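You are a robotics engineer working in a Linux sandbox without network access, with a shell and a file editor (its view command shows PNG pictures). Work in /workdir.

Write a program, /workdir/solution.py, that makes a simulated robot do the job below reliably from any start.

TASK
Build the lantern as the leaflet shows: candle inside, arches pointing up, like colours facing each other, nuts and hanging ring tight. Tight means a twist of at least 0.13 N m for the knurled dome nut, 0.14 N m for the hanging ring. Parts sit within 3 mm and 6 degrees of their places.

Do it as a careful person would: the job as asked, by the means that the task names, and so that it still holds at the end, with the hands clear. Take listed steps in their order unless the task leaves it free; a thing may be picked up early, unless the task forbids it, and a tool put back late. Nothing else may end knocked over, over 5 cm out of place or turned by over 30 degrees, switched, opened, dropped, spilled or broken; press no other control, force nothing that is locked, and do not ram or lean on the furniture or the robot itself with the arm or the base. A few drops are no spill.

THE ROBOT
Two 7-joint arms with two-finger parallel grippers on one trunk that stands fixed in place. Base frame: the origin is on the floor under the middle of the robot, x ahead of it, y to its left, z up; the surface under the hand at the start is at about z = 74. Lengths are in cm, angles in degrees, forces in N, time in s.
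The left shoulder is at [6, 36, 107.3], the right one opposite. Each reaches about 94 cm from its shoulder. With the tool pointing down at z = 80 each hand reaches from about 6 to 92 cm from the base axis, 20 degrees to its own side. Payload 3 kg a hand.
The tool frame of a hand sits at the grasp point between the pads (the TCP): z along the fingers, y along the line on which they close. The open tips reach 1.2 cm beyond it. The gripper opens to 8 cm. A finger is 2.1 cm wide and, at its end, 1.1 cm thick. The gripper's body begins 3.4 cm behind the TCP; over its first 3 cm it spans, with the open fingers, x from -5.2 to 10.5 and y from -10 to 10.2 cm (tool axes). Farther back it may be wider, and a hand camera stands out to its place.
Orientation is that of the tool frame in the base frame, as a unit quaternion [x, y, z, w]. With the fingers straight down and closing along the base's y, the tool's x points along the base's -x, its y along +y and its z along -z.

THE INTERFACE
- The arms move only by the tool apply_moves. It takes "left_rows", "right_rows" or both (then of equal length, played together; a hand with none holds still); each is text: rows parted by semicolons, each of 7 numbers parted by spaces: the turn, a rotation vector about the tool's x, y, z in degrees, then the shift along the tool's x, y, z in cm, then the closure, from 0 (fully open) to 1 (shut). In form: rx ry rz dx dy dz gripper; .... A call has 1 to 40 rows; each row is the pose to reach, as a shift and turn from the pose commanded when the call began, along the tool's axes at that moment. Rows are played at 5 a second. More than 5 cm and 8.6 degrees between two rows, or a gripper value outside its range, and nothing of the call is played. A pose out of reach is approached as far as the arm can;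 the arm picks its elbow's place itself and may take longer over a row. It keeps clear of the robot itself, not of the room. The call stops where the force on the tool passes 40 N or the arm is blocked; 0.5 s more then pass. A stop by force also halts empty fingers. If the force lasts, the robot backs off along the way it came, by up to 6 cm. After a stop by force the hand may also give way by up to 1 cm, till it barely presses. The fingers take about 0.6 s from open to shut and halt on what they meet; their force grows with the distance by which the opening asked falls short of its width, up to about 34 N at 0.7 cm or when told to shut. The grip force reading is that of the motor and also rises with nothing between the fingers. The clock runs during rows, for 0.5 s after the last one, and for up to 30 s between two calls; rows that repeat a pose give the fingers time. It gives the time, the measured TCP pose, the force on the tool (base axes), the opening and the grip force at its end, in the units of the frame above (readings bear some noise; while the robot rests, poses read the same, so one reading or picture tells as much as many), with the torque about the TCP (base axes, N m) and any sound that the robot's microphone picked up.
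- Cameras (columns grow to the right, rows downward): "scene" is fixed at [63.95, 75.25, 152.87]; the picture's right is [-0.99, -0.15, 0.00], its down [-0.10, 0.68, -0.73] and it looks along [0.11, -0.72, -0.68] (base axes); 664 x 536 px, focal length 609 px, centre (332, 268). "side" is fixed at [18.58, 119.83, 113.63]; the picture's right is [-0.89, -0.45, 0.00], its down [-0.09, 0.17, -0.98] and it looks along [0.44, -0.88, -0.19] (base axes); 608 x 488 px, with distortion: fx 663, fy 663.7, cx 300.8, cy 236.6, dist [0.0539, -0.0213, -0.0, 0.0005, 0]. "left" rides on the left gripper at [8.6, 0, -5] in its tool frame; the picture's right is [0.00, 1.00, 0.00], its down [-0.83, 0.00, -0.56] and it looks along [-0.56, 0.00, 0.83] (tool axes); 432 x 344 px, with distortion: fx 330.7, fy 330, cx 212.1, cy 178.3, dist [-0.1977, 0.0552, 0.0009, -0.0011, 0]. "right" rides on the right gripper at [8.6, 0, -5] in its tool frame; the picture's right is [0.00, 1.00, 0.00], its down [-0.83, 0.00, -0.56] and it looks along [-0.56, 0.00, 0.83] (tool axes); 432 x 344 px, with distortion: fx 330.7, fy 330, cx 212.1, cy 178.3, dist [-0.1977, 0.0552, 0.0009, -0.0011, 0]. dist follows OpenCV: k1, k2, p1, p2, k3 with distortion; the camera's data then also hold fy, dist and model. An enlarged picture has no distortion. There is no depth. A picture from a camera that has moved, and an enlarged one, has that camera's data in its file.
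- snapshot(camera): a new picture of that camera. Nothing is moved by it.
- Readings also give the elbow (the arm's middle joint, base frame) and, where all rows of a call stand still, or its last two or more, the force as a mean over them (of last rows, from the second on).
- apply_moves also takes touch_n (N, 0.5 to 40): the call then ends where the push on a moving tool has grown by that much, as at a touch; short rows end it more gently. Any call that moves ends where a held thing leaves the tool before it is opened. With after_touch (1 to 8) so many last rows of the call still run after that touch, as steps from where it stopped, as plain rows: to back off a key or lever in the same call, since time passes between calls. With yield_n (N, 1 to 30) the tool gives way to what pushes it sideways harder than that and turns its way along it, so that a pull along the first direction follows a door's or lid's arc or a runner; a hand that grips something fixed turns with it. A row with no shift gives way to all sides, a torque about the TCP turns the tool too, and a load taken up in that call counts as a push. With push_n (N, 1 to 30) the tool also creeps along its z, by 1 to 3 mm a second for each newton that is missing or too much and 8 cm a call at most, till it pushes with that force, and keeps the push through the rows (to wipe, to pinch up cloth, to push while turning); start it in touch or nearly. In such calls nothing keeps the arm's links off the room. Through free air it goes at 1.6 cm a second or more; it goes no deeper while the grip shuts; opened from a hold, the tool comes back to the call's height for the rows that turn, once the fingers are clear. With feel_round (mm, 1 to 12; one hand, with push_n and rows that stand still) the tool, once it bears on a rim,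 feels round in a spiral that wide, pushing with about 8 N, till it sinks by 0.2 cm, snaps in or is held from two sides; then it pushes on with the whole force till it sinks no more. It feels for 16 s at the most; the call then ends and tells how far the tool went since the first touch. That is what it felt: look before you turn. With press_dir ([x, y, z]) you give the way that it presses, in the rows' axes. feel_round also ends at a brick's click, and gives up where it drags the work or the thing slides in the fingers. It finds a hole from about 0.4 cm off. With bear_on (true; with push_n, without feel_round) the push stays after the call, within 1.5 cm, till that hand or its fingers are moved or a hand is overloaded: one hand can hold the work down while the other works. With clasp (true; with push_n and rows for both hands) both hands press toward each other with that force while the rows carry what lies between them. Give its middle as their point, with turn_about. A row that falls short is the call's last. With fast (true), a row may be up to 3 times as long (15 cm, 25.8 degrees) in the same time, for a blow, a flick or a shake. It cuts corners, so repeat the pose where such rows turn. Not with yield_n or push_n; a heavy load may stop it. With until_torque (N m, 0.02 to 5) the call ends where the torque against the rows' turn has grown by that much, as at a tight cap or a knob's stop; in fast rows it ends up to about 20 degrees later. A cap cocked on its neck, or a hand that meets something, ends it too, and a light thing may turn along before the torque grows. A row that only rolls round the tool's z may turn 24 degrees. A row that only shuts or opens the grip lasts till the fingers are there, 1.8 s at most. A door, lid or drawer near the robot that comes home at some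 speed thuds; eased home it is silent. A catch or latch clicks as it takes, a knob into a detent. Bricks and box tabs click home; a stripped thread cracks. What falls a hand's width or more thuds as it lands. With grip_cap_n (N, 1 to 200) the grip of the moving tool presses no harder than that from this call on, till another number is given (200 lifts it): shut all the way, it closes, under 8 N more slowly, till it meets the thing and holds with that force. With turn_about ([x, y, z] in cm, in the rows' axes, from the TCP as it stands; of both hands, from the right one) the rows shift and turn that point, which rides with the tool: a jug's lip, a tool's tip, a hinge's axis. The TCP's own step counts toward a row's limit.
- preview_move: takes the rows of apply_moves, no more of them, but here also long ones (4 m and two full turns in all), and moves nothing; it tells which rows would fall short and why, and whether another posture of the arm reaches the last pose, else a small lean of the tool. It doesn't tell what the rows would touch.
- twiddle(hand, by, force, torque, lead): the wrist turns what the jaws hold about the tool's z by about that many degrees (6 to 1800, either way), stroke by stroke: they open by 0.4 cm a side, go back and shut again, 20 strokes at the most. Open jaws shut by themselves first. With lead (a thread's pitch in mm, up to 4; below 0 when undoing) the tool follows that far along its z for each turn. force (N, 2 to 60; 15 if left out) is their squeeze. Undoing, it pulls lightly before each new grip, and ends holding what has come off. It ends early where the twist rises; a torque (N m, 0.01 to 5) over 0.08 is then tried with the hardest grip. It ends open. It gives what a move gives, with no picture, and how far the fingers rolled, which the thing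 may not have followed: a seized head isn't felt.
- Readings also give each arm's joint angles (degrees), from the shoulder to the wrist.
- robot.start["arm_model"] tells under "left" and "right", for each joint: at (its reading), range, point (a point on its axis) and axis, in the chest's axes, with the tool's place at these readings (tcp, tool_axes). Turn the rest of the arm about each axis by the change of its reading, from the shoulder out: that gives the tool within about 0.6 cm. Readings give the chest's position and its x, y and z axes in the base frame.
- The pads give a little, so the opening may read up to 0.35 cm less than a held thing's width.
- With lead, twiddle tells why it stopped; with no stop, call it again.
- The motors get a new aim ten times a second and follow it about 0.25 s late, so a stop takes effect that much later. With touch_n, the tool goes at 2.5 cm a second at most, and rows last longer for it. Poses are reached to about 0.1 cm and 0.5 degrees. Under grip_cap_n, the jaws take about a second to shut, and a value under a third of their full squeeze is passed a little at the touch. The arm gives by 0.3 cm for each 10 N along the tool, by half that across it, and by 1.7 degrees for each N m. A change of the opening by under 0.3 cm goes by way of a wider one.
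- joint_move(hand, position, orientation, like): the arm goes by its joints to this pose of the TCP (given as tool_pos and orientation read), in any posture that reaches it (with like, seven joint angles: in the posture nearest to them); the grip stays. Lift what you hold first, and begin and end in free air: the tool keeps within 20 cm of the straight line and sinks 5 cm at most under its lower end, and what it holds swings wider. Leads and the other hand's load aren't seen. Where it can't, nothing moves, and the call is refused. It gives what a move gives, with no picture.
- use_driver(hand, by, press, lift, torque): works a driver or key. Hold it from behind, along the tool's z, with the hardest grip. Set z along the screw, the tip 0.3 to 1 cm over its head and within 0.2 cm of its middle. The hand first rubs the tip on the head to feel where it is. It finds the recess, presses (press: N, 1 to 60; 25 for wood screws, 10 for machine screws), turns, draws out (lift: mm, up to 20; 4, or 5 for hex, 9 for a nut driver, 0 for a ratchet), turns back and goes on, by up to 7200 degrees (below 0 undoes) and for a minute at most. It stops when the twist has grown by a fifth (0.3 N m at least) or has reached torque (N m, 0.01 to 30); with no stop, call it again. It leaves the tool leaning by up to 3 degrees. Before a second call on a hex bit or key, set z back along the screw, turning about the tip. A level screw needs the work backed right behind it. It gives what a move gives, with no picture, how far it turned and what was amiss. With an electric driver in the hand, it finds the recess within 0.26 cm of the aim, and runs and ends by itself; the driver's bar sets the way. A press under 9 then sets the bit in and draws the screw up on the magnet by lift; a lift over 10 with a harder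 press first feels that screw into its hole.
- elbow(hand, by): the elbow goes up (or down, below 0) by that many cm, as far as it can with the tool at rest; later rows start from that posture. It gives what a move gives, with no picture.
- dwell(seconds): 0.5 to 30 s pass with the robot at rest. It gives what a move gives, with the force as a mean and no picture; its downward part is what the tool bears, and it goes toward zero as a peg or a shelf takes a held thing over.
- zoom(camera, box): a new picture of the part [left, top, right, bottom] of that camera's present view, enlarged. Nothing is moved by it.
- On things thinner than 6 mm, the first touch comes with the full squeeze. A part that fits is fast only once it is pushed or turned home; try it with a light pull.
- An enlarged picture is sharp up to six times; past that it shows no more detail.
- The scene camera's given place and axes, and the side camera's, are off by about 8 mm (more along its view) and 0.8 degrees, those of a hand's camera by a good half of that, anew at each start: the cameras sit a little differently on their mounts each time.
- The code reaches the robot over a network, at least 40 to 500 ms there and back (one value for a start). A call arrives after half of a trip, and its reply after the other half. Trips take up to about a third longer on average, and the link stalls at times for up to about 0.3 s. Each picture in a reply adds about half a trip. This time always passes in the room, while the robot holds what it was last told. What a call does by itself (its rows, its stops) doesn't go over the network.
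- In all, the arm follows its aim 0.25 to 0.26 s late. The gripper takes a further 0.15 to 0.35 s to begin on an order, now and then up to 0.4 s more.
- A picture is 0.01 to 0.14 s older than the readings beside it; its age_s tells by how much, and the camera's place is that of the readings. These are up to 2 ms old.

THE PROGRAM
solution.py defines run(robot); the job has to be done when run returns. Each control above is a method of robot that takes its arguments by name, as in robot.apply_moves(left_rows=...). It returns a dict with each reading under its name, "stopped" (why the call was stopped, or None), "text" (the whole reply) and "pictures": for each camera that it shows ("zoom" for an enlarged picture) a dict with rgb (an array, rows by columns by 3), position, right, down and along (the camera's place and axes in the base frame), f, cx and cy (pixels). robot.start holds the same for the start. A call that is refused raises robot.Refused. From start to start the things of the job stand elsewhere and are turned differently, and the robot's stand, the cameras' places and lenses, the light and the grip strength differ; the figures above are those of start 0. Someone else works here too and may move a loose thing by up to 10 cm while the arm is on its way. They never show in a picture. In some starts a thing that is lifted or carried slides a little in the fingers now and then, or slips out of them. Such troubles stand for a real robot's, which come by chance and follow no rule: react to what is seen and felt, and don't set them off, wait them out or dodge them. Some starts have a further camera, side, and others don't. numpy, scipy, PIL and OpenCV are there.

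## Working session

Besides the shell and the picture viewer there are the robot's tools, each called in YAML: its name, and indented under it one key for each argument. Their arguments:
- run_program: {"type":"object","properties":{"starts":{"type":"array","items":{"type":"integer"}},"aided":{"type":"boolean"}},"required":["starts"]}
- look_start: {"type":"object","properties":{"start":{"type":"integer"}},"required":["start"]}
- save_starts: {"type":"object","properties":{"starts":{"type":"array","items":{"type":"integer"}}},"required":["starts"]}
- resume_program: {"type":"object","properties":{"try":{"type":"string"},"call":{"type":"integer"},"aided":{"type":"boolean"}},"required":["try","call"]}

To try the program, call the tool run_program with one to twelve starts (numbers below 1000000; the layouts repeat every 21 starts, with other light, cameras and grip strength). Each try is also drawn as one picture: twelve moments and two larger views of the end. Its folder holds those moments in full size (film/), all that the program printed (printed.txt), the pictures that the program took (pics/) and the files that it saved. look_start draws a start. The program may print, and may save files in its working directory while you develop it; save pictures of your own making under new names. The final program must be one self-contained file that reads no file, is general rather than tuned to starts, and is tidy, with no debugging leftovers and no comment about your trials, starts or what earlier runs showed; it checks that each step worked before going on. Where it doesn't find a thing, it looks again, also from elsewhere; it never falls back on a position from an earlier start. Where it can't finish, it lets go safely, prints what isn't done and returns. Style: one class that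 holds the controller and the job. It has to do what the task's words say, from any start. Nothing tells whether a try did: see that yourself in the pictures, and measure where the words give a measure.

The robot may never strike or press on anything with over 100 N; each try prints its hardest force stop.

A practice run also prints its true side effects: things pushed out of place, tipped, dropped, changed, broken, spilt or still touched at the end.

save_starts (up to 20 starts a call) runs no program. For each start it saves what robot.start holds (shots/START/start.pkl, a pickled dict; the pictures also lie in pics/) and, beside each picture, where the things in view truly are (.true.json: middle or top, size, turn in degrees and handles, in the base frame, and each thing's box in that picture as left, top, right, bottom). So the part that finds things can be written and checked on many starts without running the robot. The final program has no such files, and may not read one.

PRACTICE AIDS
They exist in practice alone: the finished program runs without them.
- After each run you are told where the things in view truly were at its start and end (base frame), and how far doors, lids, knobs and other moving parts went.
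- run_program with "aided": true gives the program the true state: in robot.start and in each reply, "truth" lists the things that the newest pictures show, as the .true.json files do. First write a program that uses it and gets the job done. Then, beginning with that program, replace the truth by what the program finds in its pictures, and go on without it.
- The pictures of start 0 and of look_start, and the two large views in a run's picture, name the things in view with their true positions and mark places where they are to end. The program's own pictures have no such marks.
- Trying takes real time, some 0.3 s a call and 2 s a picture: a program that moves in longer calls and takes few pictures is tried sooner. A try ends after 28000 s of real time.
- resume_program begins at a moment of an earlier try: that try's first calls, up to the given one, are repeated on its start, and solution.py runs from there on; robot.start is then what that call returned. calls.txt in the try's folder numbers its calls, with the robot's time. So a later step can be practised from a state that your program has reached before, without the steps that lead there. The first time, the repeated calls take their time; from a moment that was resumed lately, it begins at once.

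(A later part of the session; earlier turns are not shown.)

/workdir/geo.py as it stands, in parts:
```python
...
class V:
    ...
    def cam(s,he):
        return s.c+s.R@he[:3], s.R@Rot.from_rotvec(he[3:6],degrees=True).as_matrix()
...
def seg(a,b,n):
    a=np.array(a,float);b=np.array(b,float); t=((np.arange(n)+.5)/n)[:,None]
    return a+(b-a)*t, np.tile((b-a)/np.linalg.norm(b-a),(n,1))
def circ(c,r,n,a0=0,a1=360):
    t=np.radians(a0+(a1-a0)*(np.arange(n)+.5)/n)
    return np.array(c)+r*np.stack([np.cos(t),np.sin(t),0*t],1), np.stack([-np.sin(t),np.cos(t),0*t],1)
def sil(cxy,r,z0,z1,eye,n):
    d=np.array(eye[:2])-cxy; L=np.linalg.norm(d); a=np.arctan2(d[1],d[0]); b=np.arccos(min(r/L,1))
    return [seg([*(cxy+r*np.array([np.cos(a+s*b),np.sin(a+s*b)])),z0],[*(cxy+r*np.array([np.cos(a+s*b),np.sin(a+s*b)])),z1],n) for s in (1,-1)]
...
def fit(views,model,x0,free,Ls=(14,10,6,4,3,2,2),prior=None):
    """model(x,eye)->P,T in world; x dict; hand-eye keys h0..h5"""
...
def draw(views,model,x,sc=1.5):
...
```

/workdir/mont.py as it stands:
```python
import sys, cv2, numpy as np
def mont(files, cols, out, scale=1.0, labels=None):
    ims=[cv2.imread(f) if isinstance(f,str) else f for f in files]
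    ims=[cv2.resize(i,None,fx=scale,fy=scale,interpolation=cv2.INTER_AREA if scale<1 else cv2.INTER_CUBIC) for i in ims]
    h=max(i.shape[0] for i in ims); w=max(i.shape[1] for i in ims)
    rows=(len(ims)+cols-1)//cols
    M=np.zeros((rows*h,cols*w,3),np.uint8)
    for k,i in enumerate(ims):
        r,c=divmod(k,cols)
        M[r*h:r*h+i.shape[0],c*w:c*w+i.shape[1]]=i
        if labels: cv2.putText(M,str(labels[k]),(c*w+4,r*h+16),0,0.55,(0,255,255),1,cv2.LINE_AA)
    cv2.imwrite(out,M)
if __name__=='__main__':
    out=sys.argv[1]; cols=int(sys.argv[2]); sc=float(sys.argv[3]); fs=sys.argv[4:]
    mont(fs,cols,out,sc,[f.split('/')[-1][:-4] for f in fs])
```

View /workdir/v/a.png

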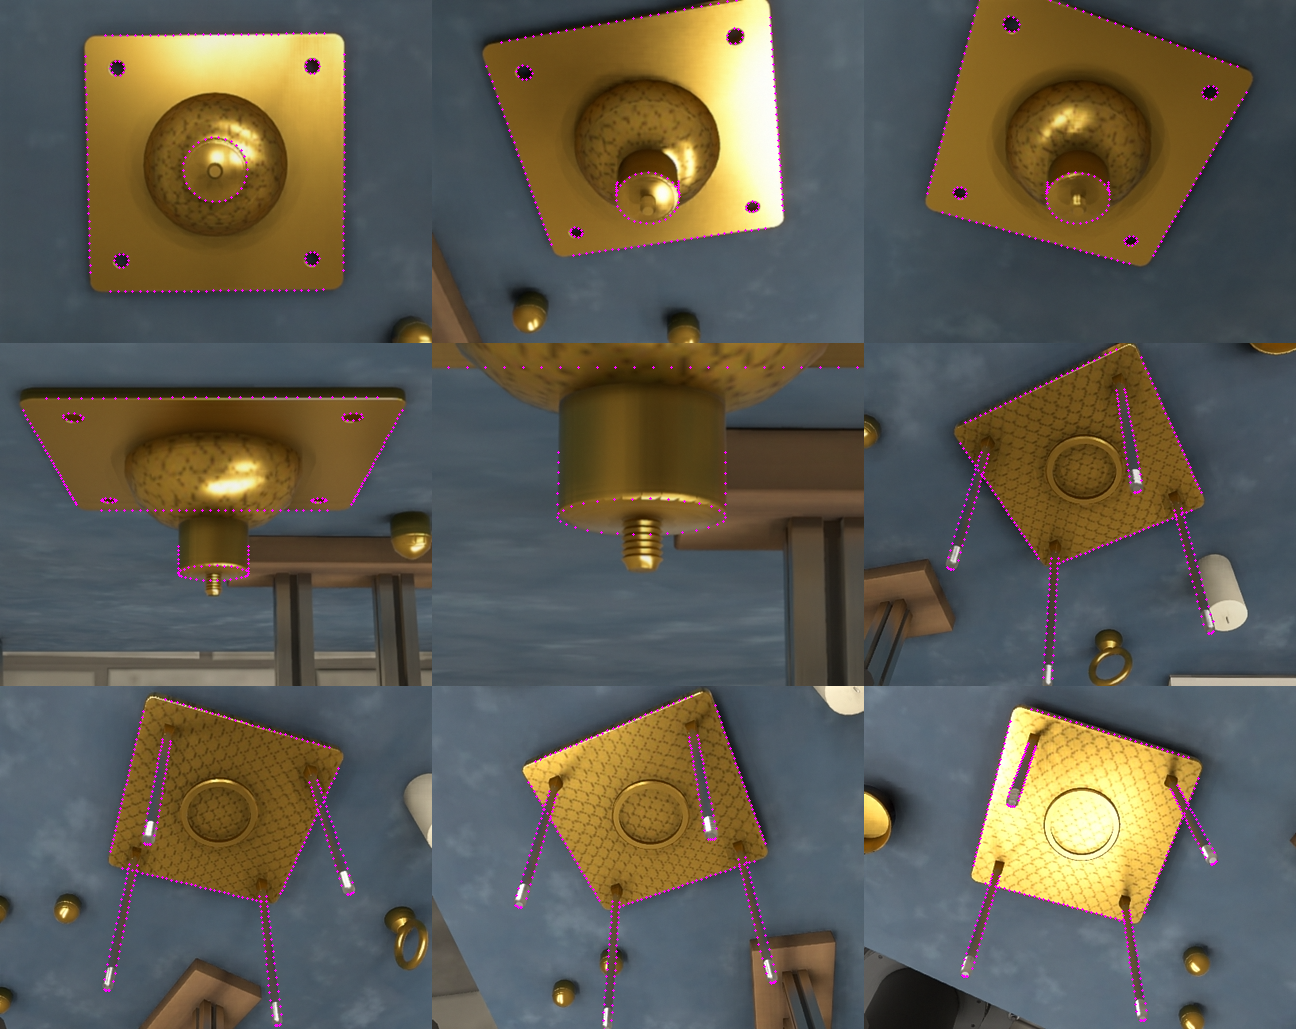

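```bash
cd /workdir; cat > lib1.py <<'EOF'
import numpy as np, cv2, json, pickle
from scipy.spatial.transform import Rotation as Rot
DOWN=np.array([[-1.,0,0],[0,1,0],[0,0,-1]])
def Rz(a): return Rot.from_euler('z',a,degrees=True).as_matrix()
def Ry(a): return Rot.from_euler('y',a,degrees=True).as_matrix()
def Rx(a): return Rot.from_euler('x',a,degrees=True).as_matrix()
def att(yaw,pitch=0,roll=0): return Rz(yaw)@Ry(-pitch)@Rx(roll)@DOWN
np.set_printoptions(precision=2,suppress=True,linewidth=160)
class B:
    def __init__(s,robot):
        s.r=robot; s.o=dict(robot.start); s.g={'left':0.,'right':0.}
        s.cmd={}
        for h in s.g:
            p,R=s.pose(h); M=R@DOWN.T
            y,pi,ro=Rot.from_matrix(M).as_euler('ZYX',degrees=True)
            az=np.degrees(np.arctan2(p[1]-(36 if h=='left' else -36),p[0]-6)); j7=s.o[h+'_joint angles'][6]
            est=az+(j7 if h=='left' else -j7); y+=360*round((est-y)/360)
            s.cmd[h]=(p,np.array([y,-pi,ro]))
            s.g[h]=1. if s.o[h+'_finger_force']>3 else 1-s.o[h+'_width']/8 if s.o[h+'_width']<7.9 else 0.
    def upd(s,o):
        s.o.update(o); return o
    def pose(s,h):
        return np.array(s.o[h+'_tool_pos'],float), Rot.from_quat(s.o[h+'_orientation']).as_matrix()
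    def sync(s,h):
        p,R=s.pose(h); y,pi,ro=Rot.from_matrix(R@DOWN.T).as_euler('ZYX',degrees=True)
        y+=360*round((s.cmd[h][1][0]-y)/360); s.cmd[h]=(p,np.array([y,-pi,ro]))
    def go(s,h,p=None,a=None,w=None,step=4.0,ang=7.5,hold=0,d=None,**kw):
        p0,a0=s.cmd[h]; R0=att(*a0)
        p=p0 if p is None else np.array(p,float)
        if d is not None: p=p+d
        a=a0 if a is None else np.array((list(np.atleast_1d(a))+[0,0])[:3],float)
        if w is not None: s.g[h]=1-w/8
        n=int(max(1,np.ceil(np.linalg.norm(p-p0)/step),np.ceil(np.linalg.norm(a-a0)/ang)))
        if n+hold>40 or abs(a-a0).max()>170:
            s.go(h,(p+p0)/2,(a+a0)/2,step=step,ang=ang,**kw); return s.go(h,p,a,step=step,ang=ang,hold=hold,**kw)
        rows=[list(Rot.from_matrix(R0.T@att(*(a0+(a-a0)*k/n))).as_rotvec(degrees=True))+list(R0.T@(p-p0)*k/n)+[s.g[h]] for k in range(1,n+1)]
        rows+= [rows[-1]]*hold
        t='; '.join(' '.join('%.4f'%v for v in r) for r in rows)
        o=s.upd(s.r.apply_moves(**{h+'_rows':t},**kw))
        s.cmd[h]=(p,a)
        if o['stopped'] or 'push_n' in kw or 'yield_n' in kw: s.sync(h)
        return o
    def say(s,h,tag=''):
        p,R=s.pose(h); c,a=s.cmd[h]; o=s.o
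        extra=[l for l in o['text'].split('\n') if not l.startswith(('left_','right_','chest','time_s','left joints','right joints'))]
        print('%-10s t%.0f'%(tag,o['time_s']),p,'e',p-c,Rot.from_matrix(R@att(*a).T).as_rotvec(degrees=True),'F',o[h+'_ft_force'],'T',o[h+'_wrist_torque'],'w',o[h+'_width'],o[h+'_finger_force'],*extra)
    def save(s,name,pic):
        cv2.imwrite(name+'.png',pic['rgb'][:,:,::-1])
        json.dump({k:(np.asarray(v).tolist() if not isinstance(v,str) else v) for k,v in pic.items() if k!='rgb'},open(name+'.json','w'))
    def snap(s,c,name):
        o=s.r.snapshot(camera=c); s.save(name,o['pictures'][c]); return o['pictures'][c]
    def zoom(s,c,box,name):
        o=s.r.zoom(camera=c,box=[int(b) for b in box]); s.save(name,o['pictures']['zoom']); return o['pictures']['zoom']
    def shot(s,h,t,w,name):
        if h in s.g:
            q,Q=s.pose(h); W,H=432,344
            pic=dict(position=q+Q@[8.6,0,-5],right=Q@[0,1,0],down=Q@[-0.8275,0,-0.5615],along=Q@[-0.5615,0,0.8275],f=330.7,cx=212.1,cy=178.3,dist=[-0.1977,0.0552,0.0009,-0.0011,0])
        else: pic=s.fixed[h]; H,W=pic['rgb'].shape[:2]
        u,v=proj(pic,t)[0]; hh=w*H/W
        u=np.clip(u,w/2,W-w/2); v=np.clip(v,hh/2,H-hh/2)
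        return s.zoom(h,[u-w/2,v-hh/2,u+w/2,v+hh/2],name)
    def look(s,h,target,dist,a,name=None,shots=()):
        R=att(*a); p=np.array(target)-R@np.array([-0.56,0,0.83])*dist-R@np.array([8.6,0,-5])
        s.go(h,p,a,hold=2); s.say(h,name or 'look')
        for k,(t,w) in enumerate(shots): s.shot(h,t,w,name+'_%d'%k)
def proj(pic,P):
    P=np.atleast_2d(np.array(P,float))-np.array(pic['position'])
    x=P@np.array(pic['right']);y=P@np.array(pic['down']);z=P@np.array(pic['along'])
    x=x/z;y=y/z
    if 'dist' in pic:
        k1,k2,p1,p2,k3=pic['dist']; r2=x*x+y*y; k=1+k1*r2+k2*r2*r2+k3*r2**3
        x,y=x*k+2*p1*x*y+p2*(r2+2*x*x), y*k+p1*(r2+2*y*y)+2*p2*x*y
    return np.stack([pic['f']*x+pic['cx'],pic.get('fy',pic['f'])*y+pic['cy']],1)
EOF
cat lib1.py > solution.py; cat >> solution.py <<'EOF'
def run(robot):
    b=B(robot); b.fixed=robot.start['pictures']
    b.go('right',[50,-40,104],0)
    h='left'
    b.go(h,[64,10,98],0); b.say(h,'go')
    for i in range(2): b.upd(robot.dwell(seconds=1)); b.say(h,'dwell')
    b.go(h,hold=2); b.say(h,'hold'); print(b.o['text'])
    for d in [[.03,0,0]]*4+[[-.03,0,0]]*4+[[0,.03,0]]*4+[[0,-.03,0]]*4+[[0,0,-1]]*3+[[0,0,1]]*2:
        b.go(h,d=np.array(d)); b.say(h,str(d))
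    # gripper seen from the other hand
    b.go(h,[55,10,100],0)
    b.look('right',[55,10,106],42,(90,56,0),'G0',[([55,10,106],300),([55,10,101],100)])
    print('G0',b.pose(h))
    b.go(h,[55,10,100],-90)
    b.shot('right',[55,10,106],300,'G1_0'); b.shot('right',[55,10,101],130,'G1_1')
    print('G1',b.pose(h))
    b.go(h,w=2,hold=3); b.shot('right',[55,10,101],130,'G1_2'); b.say(h); b.go(h,w=0,hold=4); b.say(h); b.snap(h,'closed'); b.go(h,w=8,hold=3)
    b.go('right',[50,-40,104],0)
    b.go(h,[55,5,104],0)
    ring=[83,2,76]
    b.look(h,[70.5,2.1,78],34,(-5,42,0),'S0',[([70.5,2.1,81],200),([66,0,75.5],90),([66,5,87],90),([63.9,14.1,75],72),([81.4,9,76.5],72),(ring,72)])
    b.go(h,[55,5,104],0)
    b.look(h,[70.5,2.1,80],44,(-40,0,0),'L4',[([70.5,2.1,80],200)])
    b.look(h,[70.5,2.1,80],24,(-40,-10,0),'L5',[([70.5,2.1,80],340)])
    b.look(h,ring,26,(-80,0,0),'S1',[(ring,90)])
    b.look(h,ring,26,(-20,0,0),'S3',[(ring,90)])
    b.look(h,[78.6,29,80],30,(0,0,0),'P0',[([79.5,31,82],220)])
    b.look(h,[78.6,29,80],30,(-70,0,0),'P1',[([79.5,31,82],220)])
    b.go(h,[55,30,104],0)
    b.look(h,[78.6,29,78],34,(-24,40,0),'P2',[([79.5,31,79],220),([76,29,76],80)])
    b.go(h,[55,30,104],0)
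EOF
```

```text
(no output)
```

run_program:
  starts: [0]
  aided: true

```text
start 0: the program ran to its end; ended at 94 s after 65 calls; force stops 0; side effects: none; picture: runs/005_start0/film.png
truly, at the start (base frame, cm): lantern base middle [70.5, 2.1, 80.6], turned -77.0 degrees; grooved pillar middle [78.7, -13.7, 80.6], turned -92.0 degrees; grooved pillar middle [78.5, -18.9, 80.6], turned -92.0 degrees; grooved pillar middle [78.3, -24.1, 80.6], turned -92.0 degrees; grooved pillar middle [78.2, -29.3, 80.6], turned -92.0 degrees; red glazed panel middle [82.4, 37.8, 80.0], turned -24.0 degrees; green glazed panel middle [78.6, 29.0, 80.0], turned -24.0 degrees; red glazed panel middle [80.5, 33.4, 80.0], turned -24.0 degrees; green glazed panel middle [76.7, 24.6, 80.0], turned -24.0 degrees; candle cup middle [63.9, 14.1, 75.0], turned -67.0 degrees; candle middle [81.4, 9.0, 76.5], turned -107.0 degrees; lantern roof middle [64.1, -33.3, 76.5], turned -90.0 degrees; knurled dome nut middle [61.0, -12.8, 75.0], turned -84.0 degrees; knurled dome nut middle [71.8, -24.6, 75.0], turned -87.0 degrees; knurled dome nut middle [65.4, -10.2, 75.0], turned -55.0 degrees; knurled dome nut middle [64.2, -21.6, 75.0], turned -118.0 degrees
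truly, at the end (base frame, cm): lantern base middle [70.5, 2.1, 80.6], turned -77.0 degrees; grooved pillar middle [78.7, -13.7, 80.6], turned -92.0 degrees; grooved pillar middle [78.5, -18.9, 80.6], turned -92.0 degrees; grooved pillar middle [78.3, -24.1, 80.6], turned -92.0 degrees; grooved pillar middle [78.2, -29.3, 80.6], turned -92.0 degrees; red glazed panel middle [82.4, 37.8, 80.0], turned -24.0 degrees; green glazed panel middle [78.6, 29.0, 80.0], turned -24.0 degrees; red glazed panel middle [80.5, 33.4, 80.0], turned -24.0 degrees; green glazed panel middle [76.7, 24.6, 80.0], turned -24.0 degrees; candle cup middle [63.9, 14.1, 75.0], turned -67.0 degrees; candle middle [81.4, 9.0, 76.5], turned -107.0 degrees; lantern roof middle [64.1, -33.3, 76.5], turned -90.0 degrees; knurled dome nut middle [61.0, -12.8, 75.0], turned -84.0 degrees; knurled dome nut middle [71.8, -24.6, 75.0], turned -87.0 degrees; knurled dome nut middle [65.4, -10.2, 75.0], turned -55.0 degrees; knurled dome nut middle [64.2, -21.6, 75.0], turned -118.0 degrees
0.03, 0] t25 [64.02 10.05 98.04] e [0.02 0.02 0.04] [0. 0. 0.] F [-0.4, -0.1, -0.3] T [0.01, 0.0, 0.01] w 7.99 0.0
[0, -0.03, 0] t26 [63.92 10.03 98.02] e [-0.08  0.03  0.02] [0. 0. 0.] F [1.5, 0.2, -0.4] T [0.03, -0.04, -0.01] w 7.99 0.2
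[0, 0, -1] t27 [63.93  9.95 97.01] e [-0.07 -0.05  0.01] [0. 0. 0.] F [0.7, 0.0, 0.6] T [-0.05, 0.0, 0.03] w 7.99 0.0
[0, 0, -1] t28 [63.95  9.96 95.94] e [-0.05 -0.04 -0.06] [0. 0. 0.] F [0.6, -0.6, -0.3] T [0.02, -0.01, -0.03] w 7.99 0.0
[0, 0, -1] t29 [63.96 10.04 95.01] e [-0.04  0.04  0.01] [0. 0. 0.] F [0.1, 0.1, 0.0] T [0.0, 0.05, -0.04] w 7.99 0.0
[0, 0, 1]  t30 [63.94 10.02 95.91] e [-0.06  0.02 -0.09] [0. 0. 0.] F [-0.2, 0.6, -0.4] T [0.01, 0.02, -0.03] w 7.99 0.1
[0, 0, 1]  t31 [63.95 10.06 96.92] e [-0.05  0.06 -0.08] [0. 0. 0.] F [0.1, 0.1, -0.5] T [-0.01, -0.01, 0.0] w 7.99 0.0
G0         t36 [ 55.07 -23.07 110.21] e [ 0.07  0.03 -0.12] [-0.08  0.11 -0.03] F [0.1, -0.2, -0.9] T [-0.01, -0.01, -0.02] w 8.02 0.1
G0 (array([ 54.99,  10.07, 100.03]), array([[-1.,  0.,  0.],
       [ 0.,  1.,  0.],
       [ 0.,  0., -1.]]))
G1 (array([ 54.99,   9.96, 100.  ]), array([[ 0.,  1., -0.],
       [ 1.,  0.,  0.],
       [ 0., -0., -1.]]))
           t44 [ 54.99   9.95 100.01] e [-0.01 -0.05  0.01] [0.08 0.08 0.16] F [-0.5, -0.6, 0.8] T [-0.01, 0.0, -0.02] w 1.95 0.0
           t46 [ 54.99   9.95 100.01] e [-0.01 -0.05  0.01] [0.08 0.08 0.16] F [0.1, 0.4, 0.0] T [0.01, -0.01, 0.03] w 0.0 26.0
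S0         t60 [47.12  4.24 88.26] e [-0.17  0.11 -0.01] [-0.23 -0.23  0.13] F [-0.3, -0.6, -0.8] T [-0.03, -0.03, -0.01] w 7.97 0.0
L4         t68 [ 58.31  12.47 111.45] e [ 0.1   0.06 -0.07] [ 0.04  0.11 -0.13] F [-0.3, -0.3, -0.5] T [-0.03, -0.01, 0.04] w 7.97 0.1
L5         t70 [68.92  3.49 95.56] e [ 0.09 -0.01  0.03] [ 0.02  0.01 -0.04] F [0.8, 0.3, -0.4] T [0.04, 0.01, -0.02] w 7.97 0.2
S1         t74 [81.61  8.12 92.51] e [-0.36  0.25 -0.07] [-0.22 -0.26 -0.02] F [-0.2, -0.3, -0.3] T [0.02, 0.02, -0.04] w 7.97 0.3
S3         t77 [77.31  4.05 92.6 ] e [-0.09  0.01  0.02] [ 0.13  0.09 -0.15] F [0.5, -0.1, 0.2] T [-0.01, 0.0, -0.02] w 7.97 0.0
P0         t81 [70.32 29.02 99.87] e [-0.08  0.02 -0.03] [-0.11  0.11 -0.11] F [-0.3, -0.6, -0.9] T [0.01, -0.01, -0.02] w 7.97 0.1
P1         t84 [75.81 36.63 99.86] e [ 0.01 -0.08 -0.04] [ 0.16  0.03 -0.05] F [0.0, -0.2, -0.1] T [-0.03, -0.03, -0.02] w 7.97 0.0
P2         t90 [57.67 38.34 89.22] e [0.01 0.02 0.14] [-0.29 -0.11  0.08] F [0.2, -0.5, 0.4] T [0.01, -0.01, 0.01] w 7.97 0.0
```

```bash
cd /workdir; R=runs/005_start0; grep -v '^left_\|^right_\|^chest' $R/printed.txt | cut -c1-120 | head -24; python3 mont.py v/a.png 4 0.95 $R/G0_0.png $R/G0_1.png $R/G1_0.png $R/G1_2.png $R/closed.png $R/S0_[0-5].png $R/S1_0.png $R/S3_0.png $R/P1_0.png $R/P2_0.png $R/P2_1.png
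```

```text
go         t4 [64.15 10.07 98.11] e [0.15 0.07 0.11] [0. 0. 0.] F [0.4, 1.5, 0.7] T [-0.01, 0.03, -0.01] w 7.99 0.2
dwell      t6 [64.14 10.06 98.12] e [0.14 0.06 0.12] [0. 0. 0.] F [0.0, 0.3, -0.2] T [0.04, 0.03, 0.03] w 7.99 0.0
dwell      t8 [64.14 10.07 98.12] e [0.14 0.07 0.12] [0. 0. 0.] F [0.2, 0.6, 0.6] T [-0.04, -0.04, -0.04] w 7.99 0.1
hold       t10 [64.16  9.98 98.03] e [ 0.16 -0.02  0.03] [0. 0. 0.] F [0.0, 0.5, 0.4] T [0.01, 0.0, 0.0] w 7.99 0.1
time_s: 9.6
left joints allow a turn about the tool's z of: [260.0, -100.0]
[0.03, 0, 0] t11 [64.16  9.99 98.03] e [ 0.13 -0.01  0.03] [0. 0. 0.] F [0.5, 0.6, -0.4] T [0.03, -0.02, -0.02] w 7.99 0
[0.03, 0, 0] t12 [64.16  9.99 98.03] e [ 0.1  -0.01  0.03] [0. 0. 0.] F [0.5, 1.0, 0.4] T [0.01, 0.04, 0.01] w 7.99 0.0
[0.03, 0, 0] t13 [64.16  9.99 98.03] e [ 0.07 -0.01  0.03] [0. 0. 0.] F [0.4, 0.6, 0.1] T [0.0, -0.04, 0.03] w 7.99 0.1
[0.03, 0, 0] t14 [64.16  9.98 98.03] e [ 0.04 -0.02  0.03] [0. 0. 0.] F [0.4, 0.4, -0.6] T [0.0, 0.01, -0.01] w 7.99 0.1
[-0.03, 0, 0] t15 [64.06  9.98 98.02] e [-0.03 -0.02  0.02] [0. 0. 0.] F [-0.1, -0.4, 0.0] T [0.01, 0.0, 0.02] w 7.99 0.
[-0.03, 0, 0] t16 [64.06  9.96 98.03] e [ 0.   -0.04  0.03] [0. 0. 0.] F [0.0, 0.7, 0.1] T [-0.03, 0.03, 0.01] w 7.99 0.
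[-0.03, 0, 0] t17 [64.06  9.96 98.03] e [ 0.03 -0.04  0.03] [0. 0. 0.] F [-0.8, 0.7, 0.2] T [0.0, -0.02, 0.0] w 7.99 0.1
[-0.03, 0, 0] t18 [63.94  9.96 98.01] e [-0.06 -0.04  0.01] [0. 0. 0.] F [0.4, 0.3, 1.3] T [0.02, 0.01, -0.02] w 7.99 0.
[0, 0.03, 0] t19 [63.94 10.05 98.02] e [-0.06  0.02  0.02] [0. 0. 0.] F [0.3, -0.2, -0.4] T [0.0, 0.03, 0.0] w 7.99 0.1
[0, 0.03, 0] t20 [63.94 10.04 98.03] e [-0.06 -0.02  0.03] [0. 0. 0.] F [-1.1, 0.0, 0.5] T [0.0, 0.0, 0.01] w 7.99 0.0
[0, 0.03, 0] t21 [63.94 10.04 98.03] e [-0.06 -0.05  0.03] [0. 0. 0.] F [-0.8, 0.1, 0.6] T [0.01, -0.02, -0.01] w 7.99 0
[0, 0.03, 0] t22 [64.03 10.15 98.02] e [0.03 0.03 0.02] [0. 0. 0.] F [-0.6, -0.2, -0.5] T [0.0, -0.01, -0.02] w 7.99 0.0
[0, -0.03, 0] t23 [64.02 10.14 98.02] e [0.02 0.05 0.02] [0. 0. 0.] F [-0.1, -0.6, 0.8] T [-0.01, 0.0, -0.01] w 7.99 0.0
[0, -0.03, 0] t24 [64.02 10.14 98.02] e [0.02 0.08 0.02] [0. 0. 0.] F [-0.2, 0.2, 0.4] T [0.02, -0.04, 0.01] w 7.99 0.1
[0, -0.03, 0] t25 [64.02 10.05 98.04] e [0.02 0.02 0.04] [0. 0. 0.] F [-0.4, -0.1, -0.3] T [0.01, 0.0, 0.01] w 7.99 0.0
[0, -0.03, 0] t26 [63.92 10.03 98.02] e [-0.08  0.03  0.02] [0. 0. 0.] F [1.5, 0.2, -0.4] T [0.03, -0.04, -0.01] w 7.99 
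[0, 0, -1] t27 [63.93  9.95 97.01] e [-0.07 -0.05  0.01] [0. 0. 0.] F [0.7, 0.0, 0.6] T [-0.05, 0.0, 0.03] w 7.99 0.0
[0, 0, -1] t28 [63.95  9.96 95.94] e [-0.05 -0.04 -0.06] [0. 0. 0.] F [0.6, -0.6, -0.3] T [0.02, -0.01, -0.03] w 7.99 0.
```

View /workdir/v/a.png

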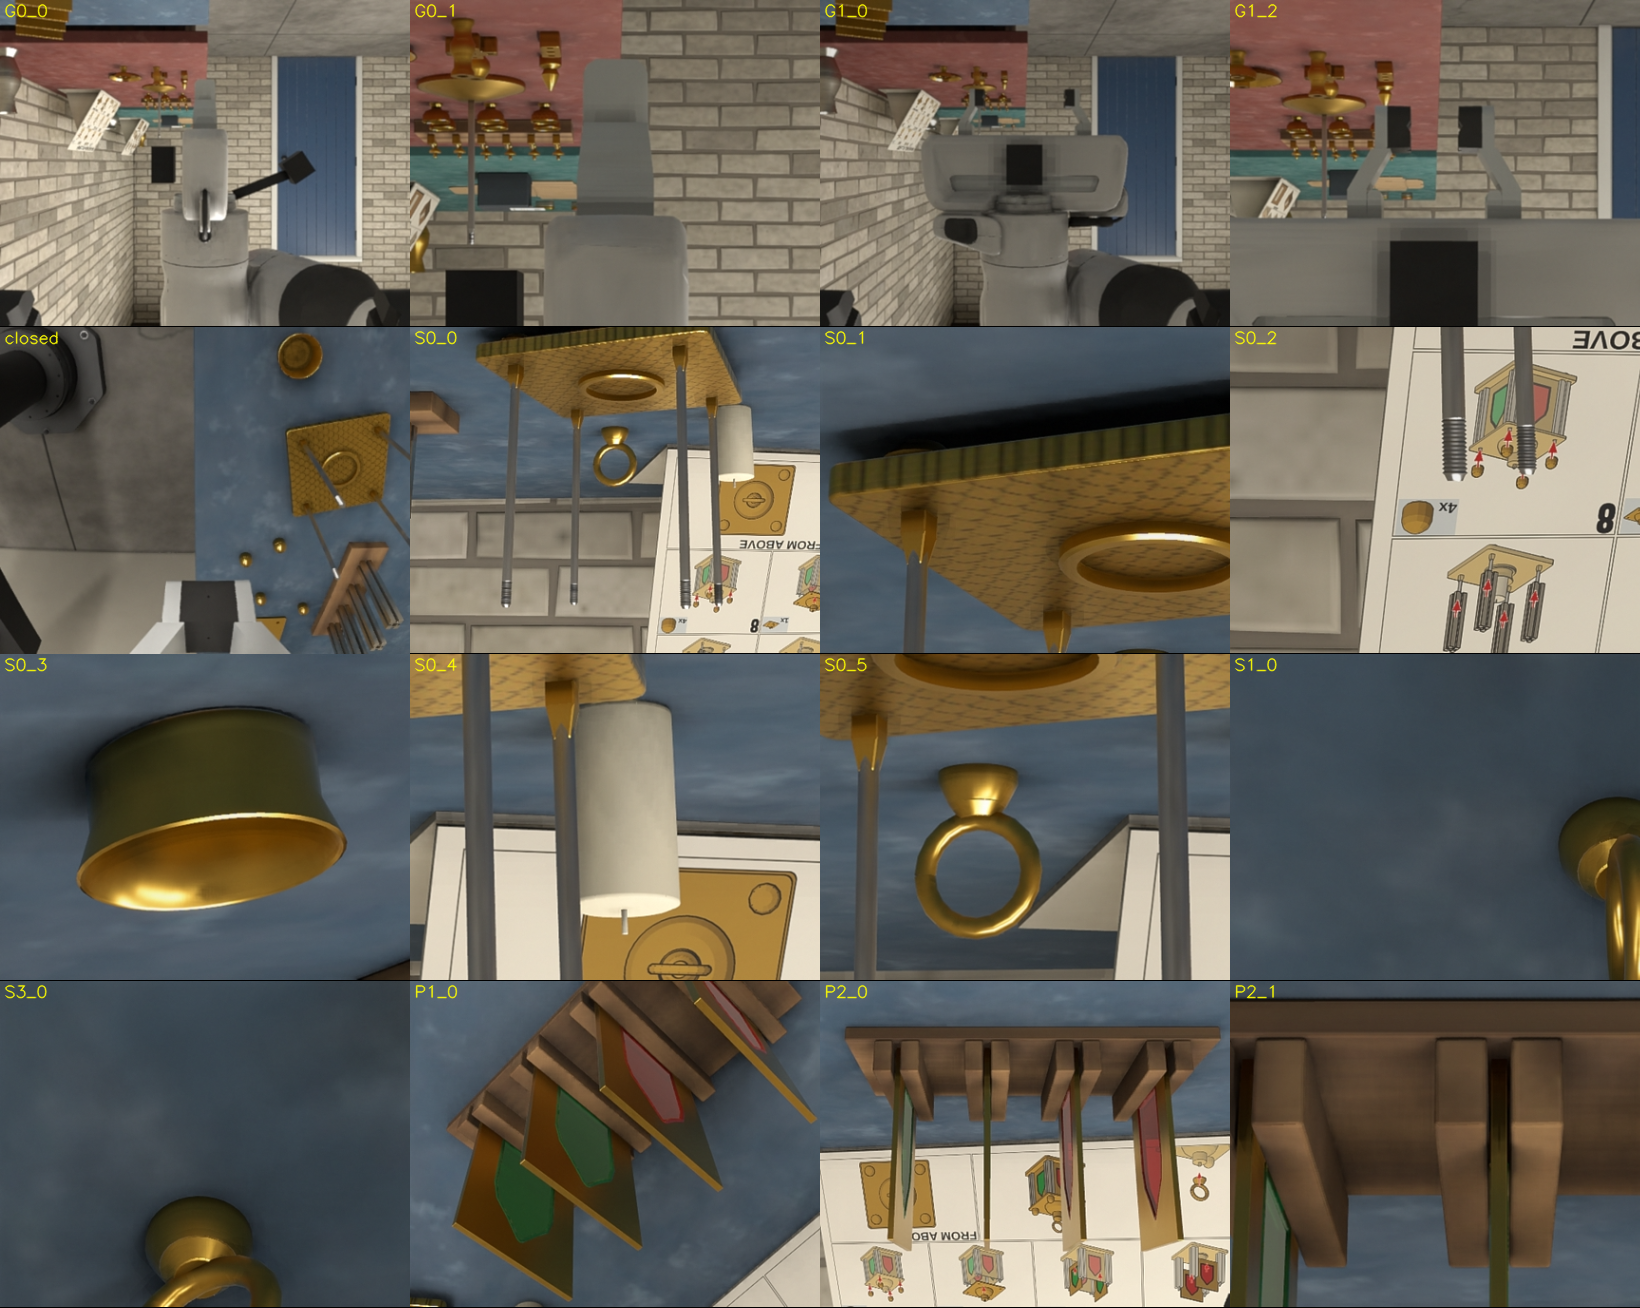

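```bash
cd /workdir; cat > m2.py <<'EOF'
from geo import *; from mont import mont
A='runs/003_start0/';D='runs/004_start0/';E='runs/005_start0/'
H=['h%d'%i for i in range(6)]
pr={k:(0,1) for k in H}
@place
def base(x,eye):
    L=[];h=x['h'];t=x['t']
    for k in range(4):
        R=Rz(90*k); P,T=seg([h,-4.8,t],[h,4.8,t],30); L.append((P@R.T,T@R.T))
        c=(R@[x['a'],x['a'],0])[:2]
        L+=sil(c,x['rr'],3.5,12.9,eye,20)
    return L
vs=[V(D+'L%d_%d'%(i,k)) for i in range(4) for k in (0,1)]+[V(E+n) for n in ['L4_0','L5_0','S0_0','S0_1','S0_2']]
x=dict(x=70.467,y=2.152,z=74,yaw=-76.8,h=5.8,t=1.5,a=4.2,rr=0.22,h0=-.25,h1=.5,h2=-.5,h3=.25,h4=.2,h5=-.1)
x=fit(vs,base,x,['x','y','yaw','t','h','a','rr']+H,Ls=(12,8,5,3,2,2),prior=pr)
o=draw(vs[-3:],base,x,1)
he={k:x[k] for k in H}; bp={k:x[k] for k in ['x','y','z','yaw']}
import pickle; pickle.dump(x,open('x0.pkl','wb'))
def ray_z(v,uv,xy):
    c,R=v.cam(np.array([he[k] for k in H])); d=R@[(uv[0]-v.cx)/v.f,(uv[1]-v.cy)/v.f,1]
    s=((np.array(xy)-c[:2])@d[:2])/(d[:2]@d[:2]); p=c+s*d; return p[2]-74, np.linalg.norm(p[:2]-xy)
@place
def ringb(x,eye): return [circ([0,0,x['zr']],x['ro'],40),circ([0,0,x['zr']],x['ri'],40)]
y=fit(vs[:-1]+[V(A+'base_z100')],ringb,dict(he,**bp,zr=1.9,ro=2.15,ri=1.85),['zr','ro','ri'],Ls=(5,3,2,2))
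o+=draw([vs[-2]],ringb,y,1)
@place
def cup(x,eye): return [circ([0,0,x['zr']],x['ro'],40)]+sil(np.zeros(2),x['rb'],0.2,1.2,eye,10)
v2=[V(A+'cup_z80'),V(E+'S0_3')]
y=fit(v2,cup,dict(he,x=63.9,y=14.1,z=74,yaw=0,zr=2.1,ro=2.1,rb=1.8),['x','y','zr','ro','rb'],Ls=(20,12,8,5,3))
o+=draw(v2,cup,y,1)
@place
def can(x,eye): return [circ([0,0,x['zr']],x['ro'],40)]+sil(np.zeros(2),x['ro'],0.2,4,eye,20)
v2=[V(A+'candle_z80'),V(E+'S0_4')]
y=fit(v2,can,dict(he,x=81.4,y=9,z=74,yaw=0,zr=4.4,ro=1.35),['x','y','zr','ro'],Ls=(20,12,8,5,3))
o+=draw(v2,can,y,1)
@place
def ring(x,eye):
    t=np.radians(np.linspace(-50,230,30)); c=np.stack([np.cos(t),0*t,np.sin(t)],1); T=np.stack([-np.sin(t),0*t,np.cos(t)],1); P=c*x['R']+[0,0,x['zc']]
    n=np.cross(T,P-eye); n/=np.linalg.norm(n,axis=1)[:,None]
    d=np.degrees(np.arctan2(eye[1],eye[0]))
    return [(P+n*x['r'],T),(P-n*x['r'],T),circ([0,0,x['zf']],x['rf'],20,d-90,d+90)]
v2=[V(E+'S0_5'),V(D+'L0_0'),V(D+'L1_0'),V(E+'S3_0'),V(E+'S1_0'),V(E+'L4_0')]
def tri(obs):
    Am=np.zeros((3,3));b=np.zeros(3)
    for v,uv in obs:
        c,R=v.cam(np.array([he[k] for k in H])); d=R@[(uv[0]-v.cx)/v.f,(uv[1]-v.cy)/v.f,1]; d/=np.linalg.norm(d); M=np.eye(3)-np.outer(d,d); Am+=M;b+=M@c
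    return np.linalg.solve(Am,b)
c=tri([(v2[0],(167,232)),(v2[1],(247,319)),(v2[2],(411,258))]); print(c)
y=fit(v2[:3],ring,dict(he,x=c[0],y=c[1],z=74,yaw=100,R=1.45,r=.27,zc=c[2]-74,zf=0.,rf=1.1),['x','y','yaw','R','r','zc','rf'],Ls=(12,8,5,3,2))
y=fit(v2,ring,y,['x','y','yaw','R','r','zc','rf'],Ls=(5,3,2))
o+=draw(v2[:4],ring,y,1)
for k in range(4):
    p=(Rz(bp['yaw']+90*k)@[4.2,4.2,0])[:2]+[bp['x'],bp['y']]; print(k,p, vs[-1].proj([*p,87.3],np.array([he[k] for k in H])))
mont(o,4,'v/a.png')
EOF
python3 m2.py
```

```text
median px 0.172 inl 0.93 3005
{'x': '70.468+-0.001', 'y': '2.152+-0.001', 'yaw': '-77.051+-0.009', 't': '1.522+-0.003', 'h': '5.801+-0.004', 'a': '4.214+-0.003', 'rr': '0.220+-0.000', 'h0': '-0.200+-0.003', 'h1': '0.402+-0.007', 'h2': '-0.534+-0.026', 'h3': '0.155+-0.008', 'h4': '0.024+-0.005', 'h5': '0.093+-0.007'}
median px 0.212 inl 0.92 971
{'zr': '1.980+-0.001', 'ro': '2.247+-0.001', 'ri': '1.916+-0.001'}
median px 0.364 inl 0.79 110
{'x': '63.813+-0.006', 'y': '14.204+-0.002', 'zr': '2.004+-0.004', 'ro': '2.101+-0.002', 'rb': '1.824+-0.002'}
median px 0.267 inl 0.86 129
{'x': '81.826+-0.008', 'y': '9.043+-0.001', 'zr': '4.298+-0.010', 'ro': '1.396+-0.001'}
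[86.51666612  0.42392814 76.83275299]
median px 0.177 inl 0.97 232
{'x': '86.677+-0.005', 'y': '0.335+-0.002', 'yaw': '101.136+-0.227', 'R': '1.492+-0.002', 'r': '0.282+-0.001', 'zc': '2.810+-0.003', 'rf': '1.083+-0.004'}
median px 0.209 inl 0.91 378
{'x': '86.677+-0.003', 'y': '0.336+-0.002', 'yaw': '101.173+-0.124', 'R': '1.491+-0.002', 'r': '0.281+-0.001', 'zc': '2.810+-0.003', 'rf': '1.084+-0.003'}
0 [75.50189341 -0.99958875] [[-22.11157732 152.87273696]]
1 [73.61964532  7.18681108] [[311.79586266 154.94539042]]
2 [65.43324549  5.30456298] [[236.01444654 162.13255567]]
3 [67.31549359 -2.88183684] [[-178.44708883  158.92063388]]
```

View /workdir/v/a.png

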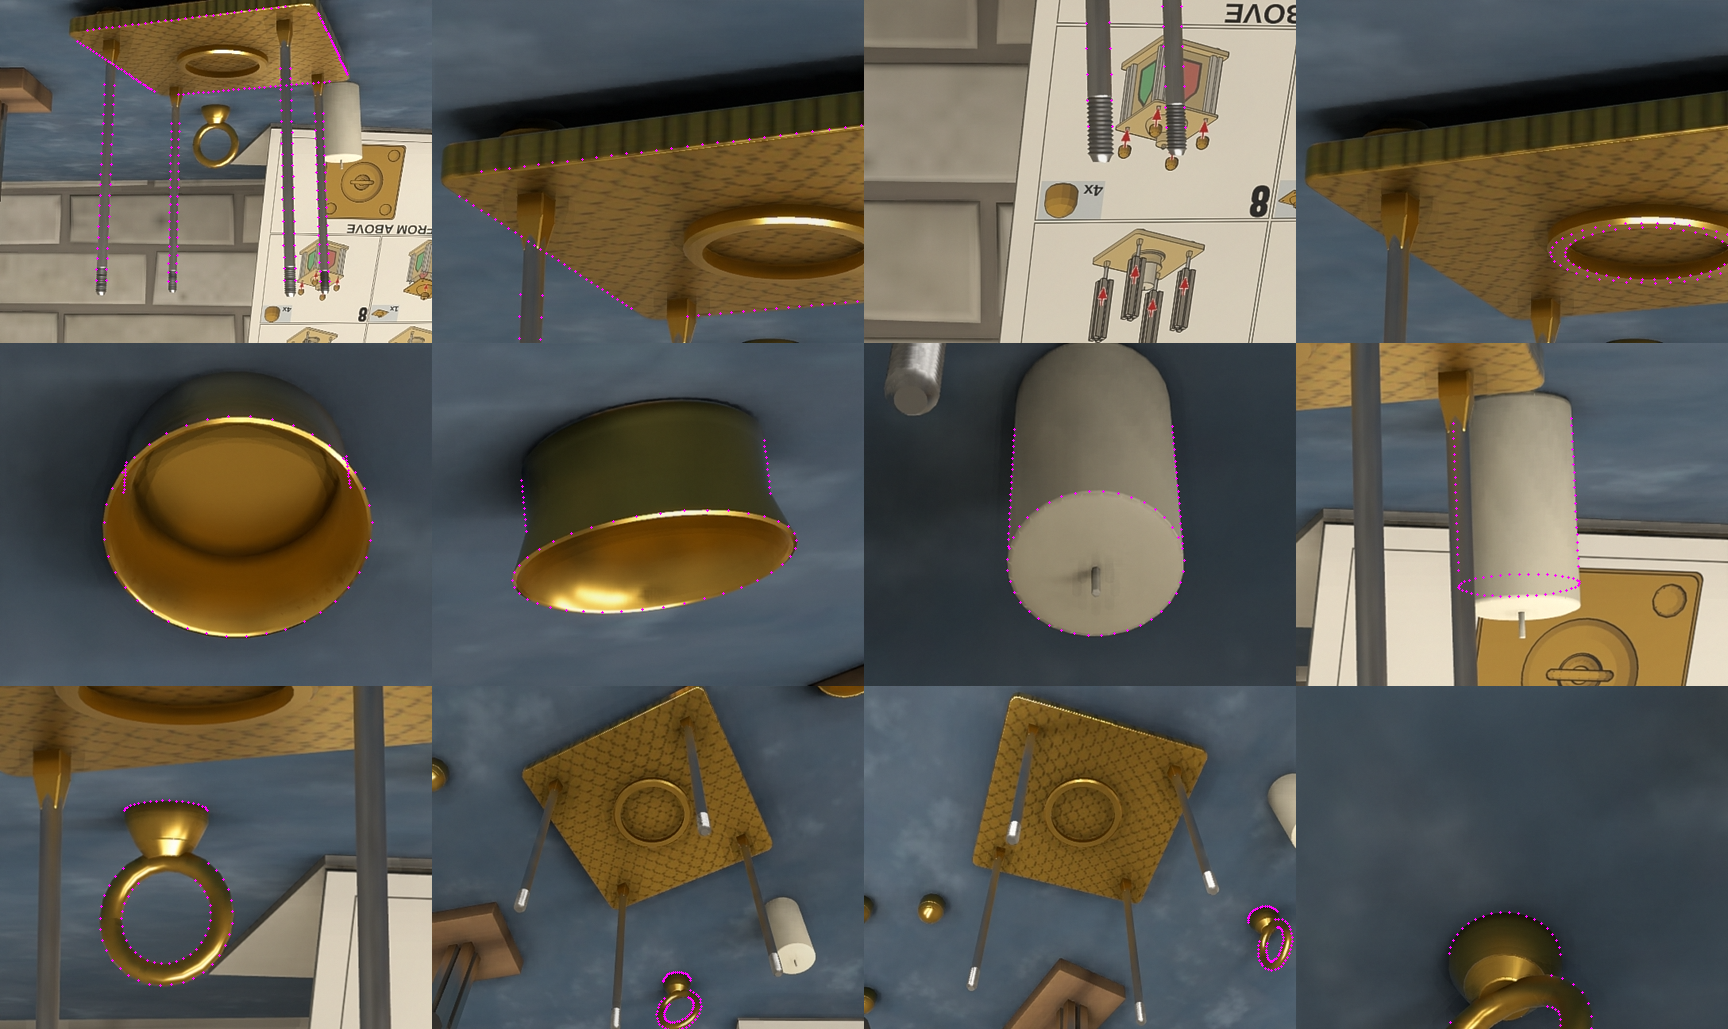

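```bash
cd /workdir; cat lib1.py > solution.py; cat >> solution.py <<'EOF'
def run(robot):
    b=B(robot); b.fixed=robot.start['pictures']
    b.go('right',[52,-35,104],0)
    h='left'; bx=np.array([70.468,2.152]); yaw=12.95
    def fine(h,p):
        for i in range(4):
            e=np.array(p)-b.pose(h)[0]
            if np.linalg.norm(e[:2])<0.04: break
            b.go(h,d=e*[1,1,0]); b.say(h,'fine')
    b.go(h,[*bx,90],yaw,w=5.8,hold=1); b.say(h,'above')
    b.go(h,[*bx,77.5],step=2,touch_n=4); b.say(h,'down')
    b.go(h,[*bx,76.2],step=.2,touch_n=3); b.say(h,'touch')
    b.go(h,[*bx,76.85],hold=1); b.say(h,'up')
    b.go(h,w=0,hold=2); b.say(h,'grip')
    b.shot('side',[*bx,80],150,'A0')
    b.go(h,d=[0,0,.6],step=.2,hold=4); b.say(h,'lift')
    b.go(h,d=[0,0,-.6],step=.2,hold=4); b.say(h,'set')
    b.go(h,d=[-3,3,0],a=5,step=.4); b.say(h,'drag')
    b.go(h,d=[-3,0,0],a=0,step=.4,hold=3); b.say(h,'drag')
    p,R=b.pose(h); bx=p[:2]
    b.go(h,w=5.8,hold=3); b.say(h,'open')
    b.go(h,[*bx,90],step=2); 
    b.look(h,[*bx,80],30,(-30,0,0),'B0',[([*bx,80],240)])
EOF
```

```text
(no output)
```

run_program:
  starts: [0]
  aided: true

```text
start 0: the program ran to its end; ended at 30 s after 15 calls; force stops 1, the hardest at 48 N; side effects: none; picture: runs/006_start0/film.png
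truly, at the start (base frame, cm): lantern base middle [70.5, 2.1, 80.6], turned -77.0 degrees; grooved pillar middle [78.7, -13.7, 80.6], turned -92.0 degrees; grooved pillar middle [78.5, -18.9, 80.6], turned -92.0 degrees; grooved pillar middle [78.3, -24.1, 80.6], turned -92.0 degrees; grooved pillar middle [78.2, -29.3, 80.6], turned -92.0 degrees; red glazed panel middle [82.4, 37.8, 80.0], turned -24.0 degrees; green glazed panel middle [78.6, 29.0, 80.0], turned -24.0 degrees; red glazed panel middle [80.5, 33.4, 80.0], turned -24.0 degrees; green glazed panel middle [76.7, 24.6, 80.0], turned -24.0 degrees; candle cup middle [63.9, 14.1, 75.0], turned -67.0 degrees; candle middle [81.4, 9.0, 76.5], turned -107.0 degrees; lantern roof middle [64.1, -33.3, 76.5], turned -90.0 degrees; knurled dome nut middle [61.0, -12.8, 75.0], turned -84.0 degrees; knurled dome nut middle [71.8, -24.6, 75.0], turned -87.0 degrees; knurled dome nut middle [65.4, -10.2, 75.0], turned -55.0 degrees; knurled dome nut middle [64.2, -21.6, 75.0], turned -118.0 degrees
truly, at the end (base frame, cm): lantern base middle [65.3, 4.6, 80.6], turned -91.0 degrees; grooved pillar middle [78.7, -13.7, 80.6], turned -92.0 degrees; grooved pillar middle [78.5, -18.9, 80.6], turned -92.0 degrees; grooved pillar middle [78.3, -24.1, 80.6], turned -92.0 degrees; grooved pillar middle [78.2, -29.3, 80.6], turned -92.0 degrees; red glazed panel middle [82.4, 37.8, 80.0], turned -24.0 degrees; green glazed panel middle [78.6, 29.0, 80.0], turned -24.0 degrees; red glazed panel middle [80.5, 33.4, 80.0], turned -24.0 degrees; green glazed panel middle [76.7, 24.6, 80.0], turned -24.0 degrees; candle cup middle [63.9, 14.1, 75.0], turned -67.0 degrees; candle middle [81.4, 9.0, 76.5], turned -107.0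 degrees; lantern roof middle [64.1, -33.3, 76.5], turned -90.0 degrees; knurled dome nut middle [61.0, -12.8, 75.0], turned -84.0 degrees; knurled dome nut middle [71.8, -24.6, 75.0], turned -87.0 degrees; knurled dome nut middle [65.4, -10.2, 75.0], turned -55.0 degrees; knurled dome nut middle [64.2, -21.6, 75.0], turned -118.0 degrees
above      t4 [70.49  2.18 90.03] e [0.02 0.03 0.03] [ 0.21  0.14 -0.09] F [-1.3, -1.3, 0.1] T [0.01, 0.0, -0.05] w 5.79 0.1
down       t8 [70.49  2.12 83.03] e [0. 0. 0.] [ 0. -0. -0.] F [-0.6, -0.4, -0.3] T [0.02, -0.06, -0.03] w 5.79 0.1 stopped in row 5 (left hand): the force on the tool changed by as much as was asked; the commanded pose now lies on the row's line, as far along as the tool got
touch      t9 [70.5   2.09 83.01] e [0. 0. 0.] [ 0. -0. -0.] F [-1.2, -0.1, -0.1] T [0.0, -0.04, -0.05] w 5.79 0.1 stopped in row 2 (left hand): the force on the tool changed by as much as was asked; the commanded pose now lies on the row's line, as far along as the tool got
up         t10 [71.03  1.41 82.69] e [0. 0. 0.] [ 0. -0.  0.] F [0.8, 0.2, 3.9] T [-0.19, 0.2, 0.07] w 5.79 0.2 stops so far: 1, the hardest at 48 N stopped in row 3 (left hand): the force on the tool passed its limit at 48 N (the readings are from after the stop); the commanded pose is now the measured one
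grip       t12 [70.94  1.42 82.6 ] e [-0.09  0.01 -0.09] [-0.07  0.58  0.33] F [3.4, -0.4, 2.4] T [-0.01, 0.21, 0.06] w 0.0 25.4 stops so far: 1, the hardest at 48 N
lift       t15 [70.89  1.42 83.14] e [-0.14  0.01 -0.15] [0.22 0.03 0.34] F [0.4, -0.6, 0.0] T [0.04, 0.01, 0.02] w 0.0 25.3 stops so far: 1, the hardest at 48 N
set        t17 [70.92  1.41 82.71] e [-0.11  0.    0.02] [0.21 0.14 0.23] F [1.9, 0.5, 3.2] T [0.04, 0.12, 0.0] w 0.0 25.6 stops so far: 1, the hardest at 48 N
drag       t20 [68.04  4.27 82.84] e [ 0.01 -0.14  0.15] [-0.22 -0.24  0.27] F [2.8, -1.6, 6.1] T [-0.2, 0.09, 0.05] w 0.0 25.7 stops so far: 1, the hardest at 48 N
drag       t23 [65.09  4.49 82.86] e [0.06 0.08 0.17] [-0.11 -0.23  0.23] F [2.9, -1.4, 5.5] T [-0.19, 0.11, 0.05] w 0.0 25.2 stops so far: 1, the hardest at 48 N
open       t26 [65.05  4.49 82.86] e [0.02 0.08 0.17] [-0.11  0.    0.34] F [0.4, 0.0, 0.1] T [0.01, 0.03, 0.01] w 5.84 0.1 stops so far: 1, the hardest at 48 N
B0         t30 [57.84  8.51 99.8 ] e [-0.15 -0.08 -0.1 ] [ 0.22 -0.06  0.34] F [-0.2, 0.2, 0.5] T [-0.02, 0.05, -0.01] w 5.84 0.1 stops so far: 1, the hardest at 48 N
```

```bash
cd /workdir; R=runs/006_start0; ls $R/film; python3 -c "
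from mont import *
import glob
f=sorted(glob.glob('$R/film/*'))
mont([cv2.imread('$R/A0.png'),cv2.resize(cv2.imread(f[4])[120:360,260:560],None,fx=2,fy=2),cv2.resize(cv2.imread(f[9])[120:360,260:560],None,fx=2,fy=2)],3,'v/a.png')"
```

```text
00_0s.png
01_0s.png
02_8s.png
03_8s.png
04_15s.png
05_15s.png
06_21s.png
07_21s.png
08_26s.png
09_26s.png
10_30s.png
11_30s.png
```

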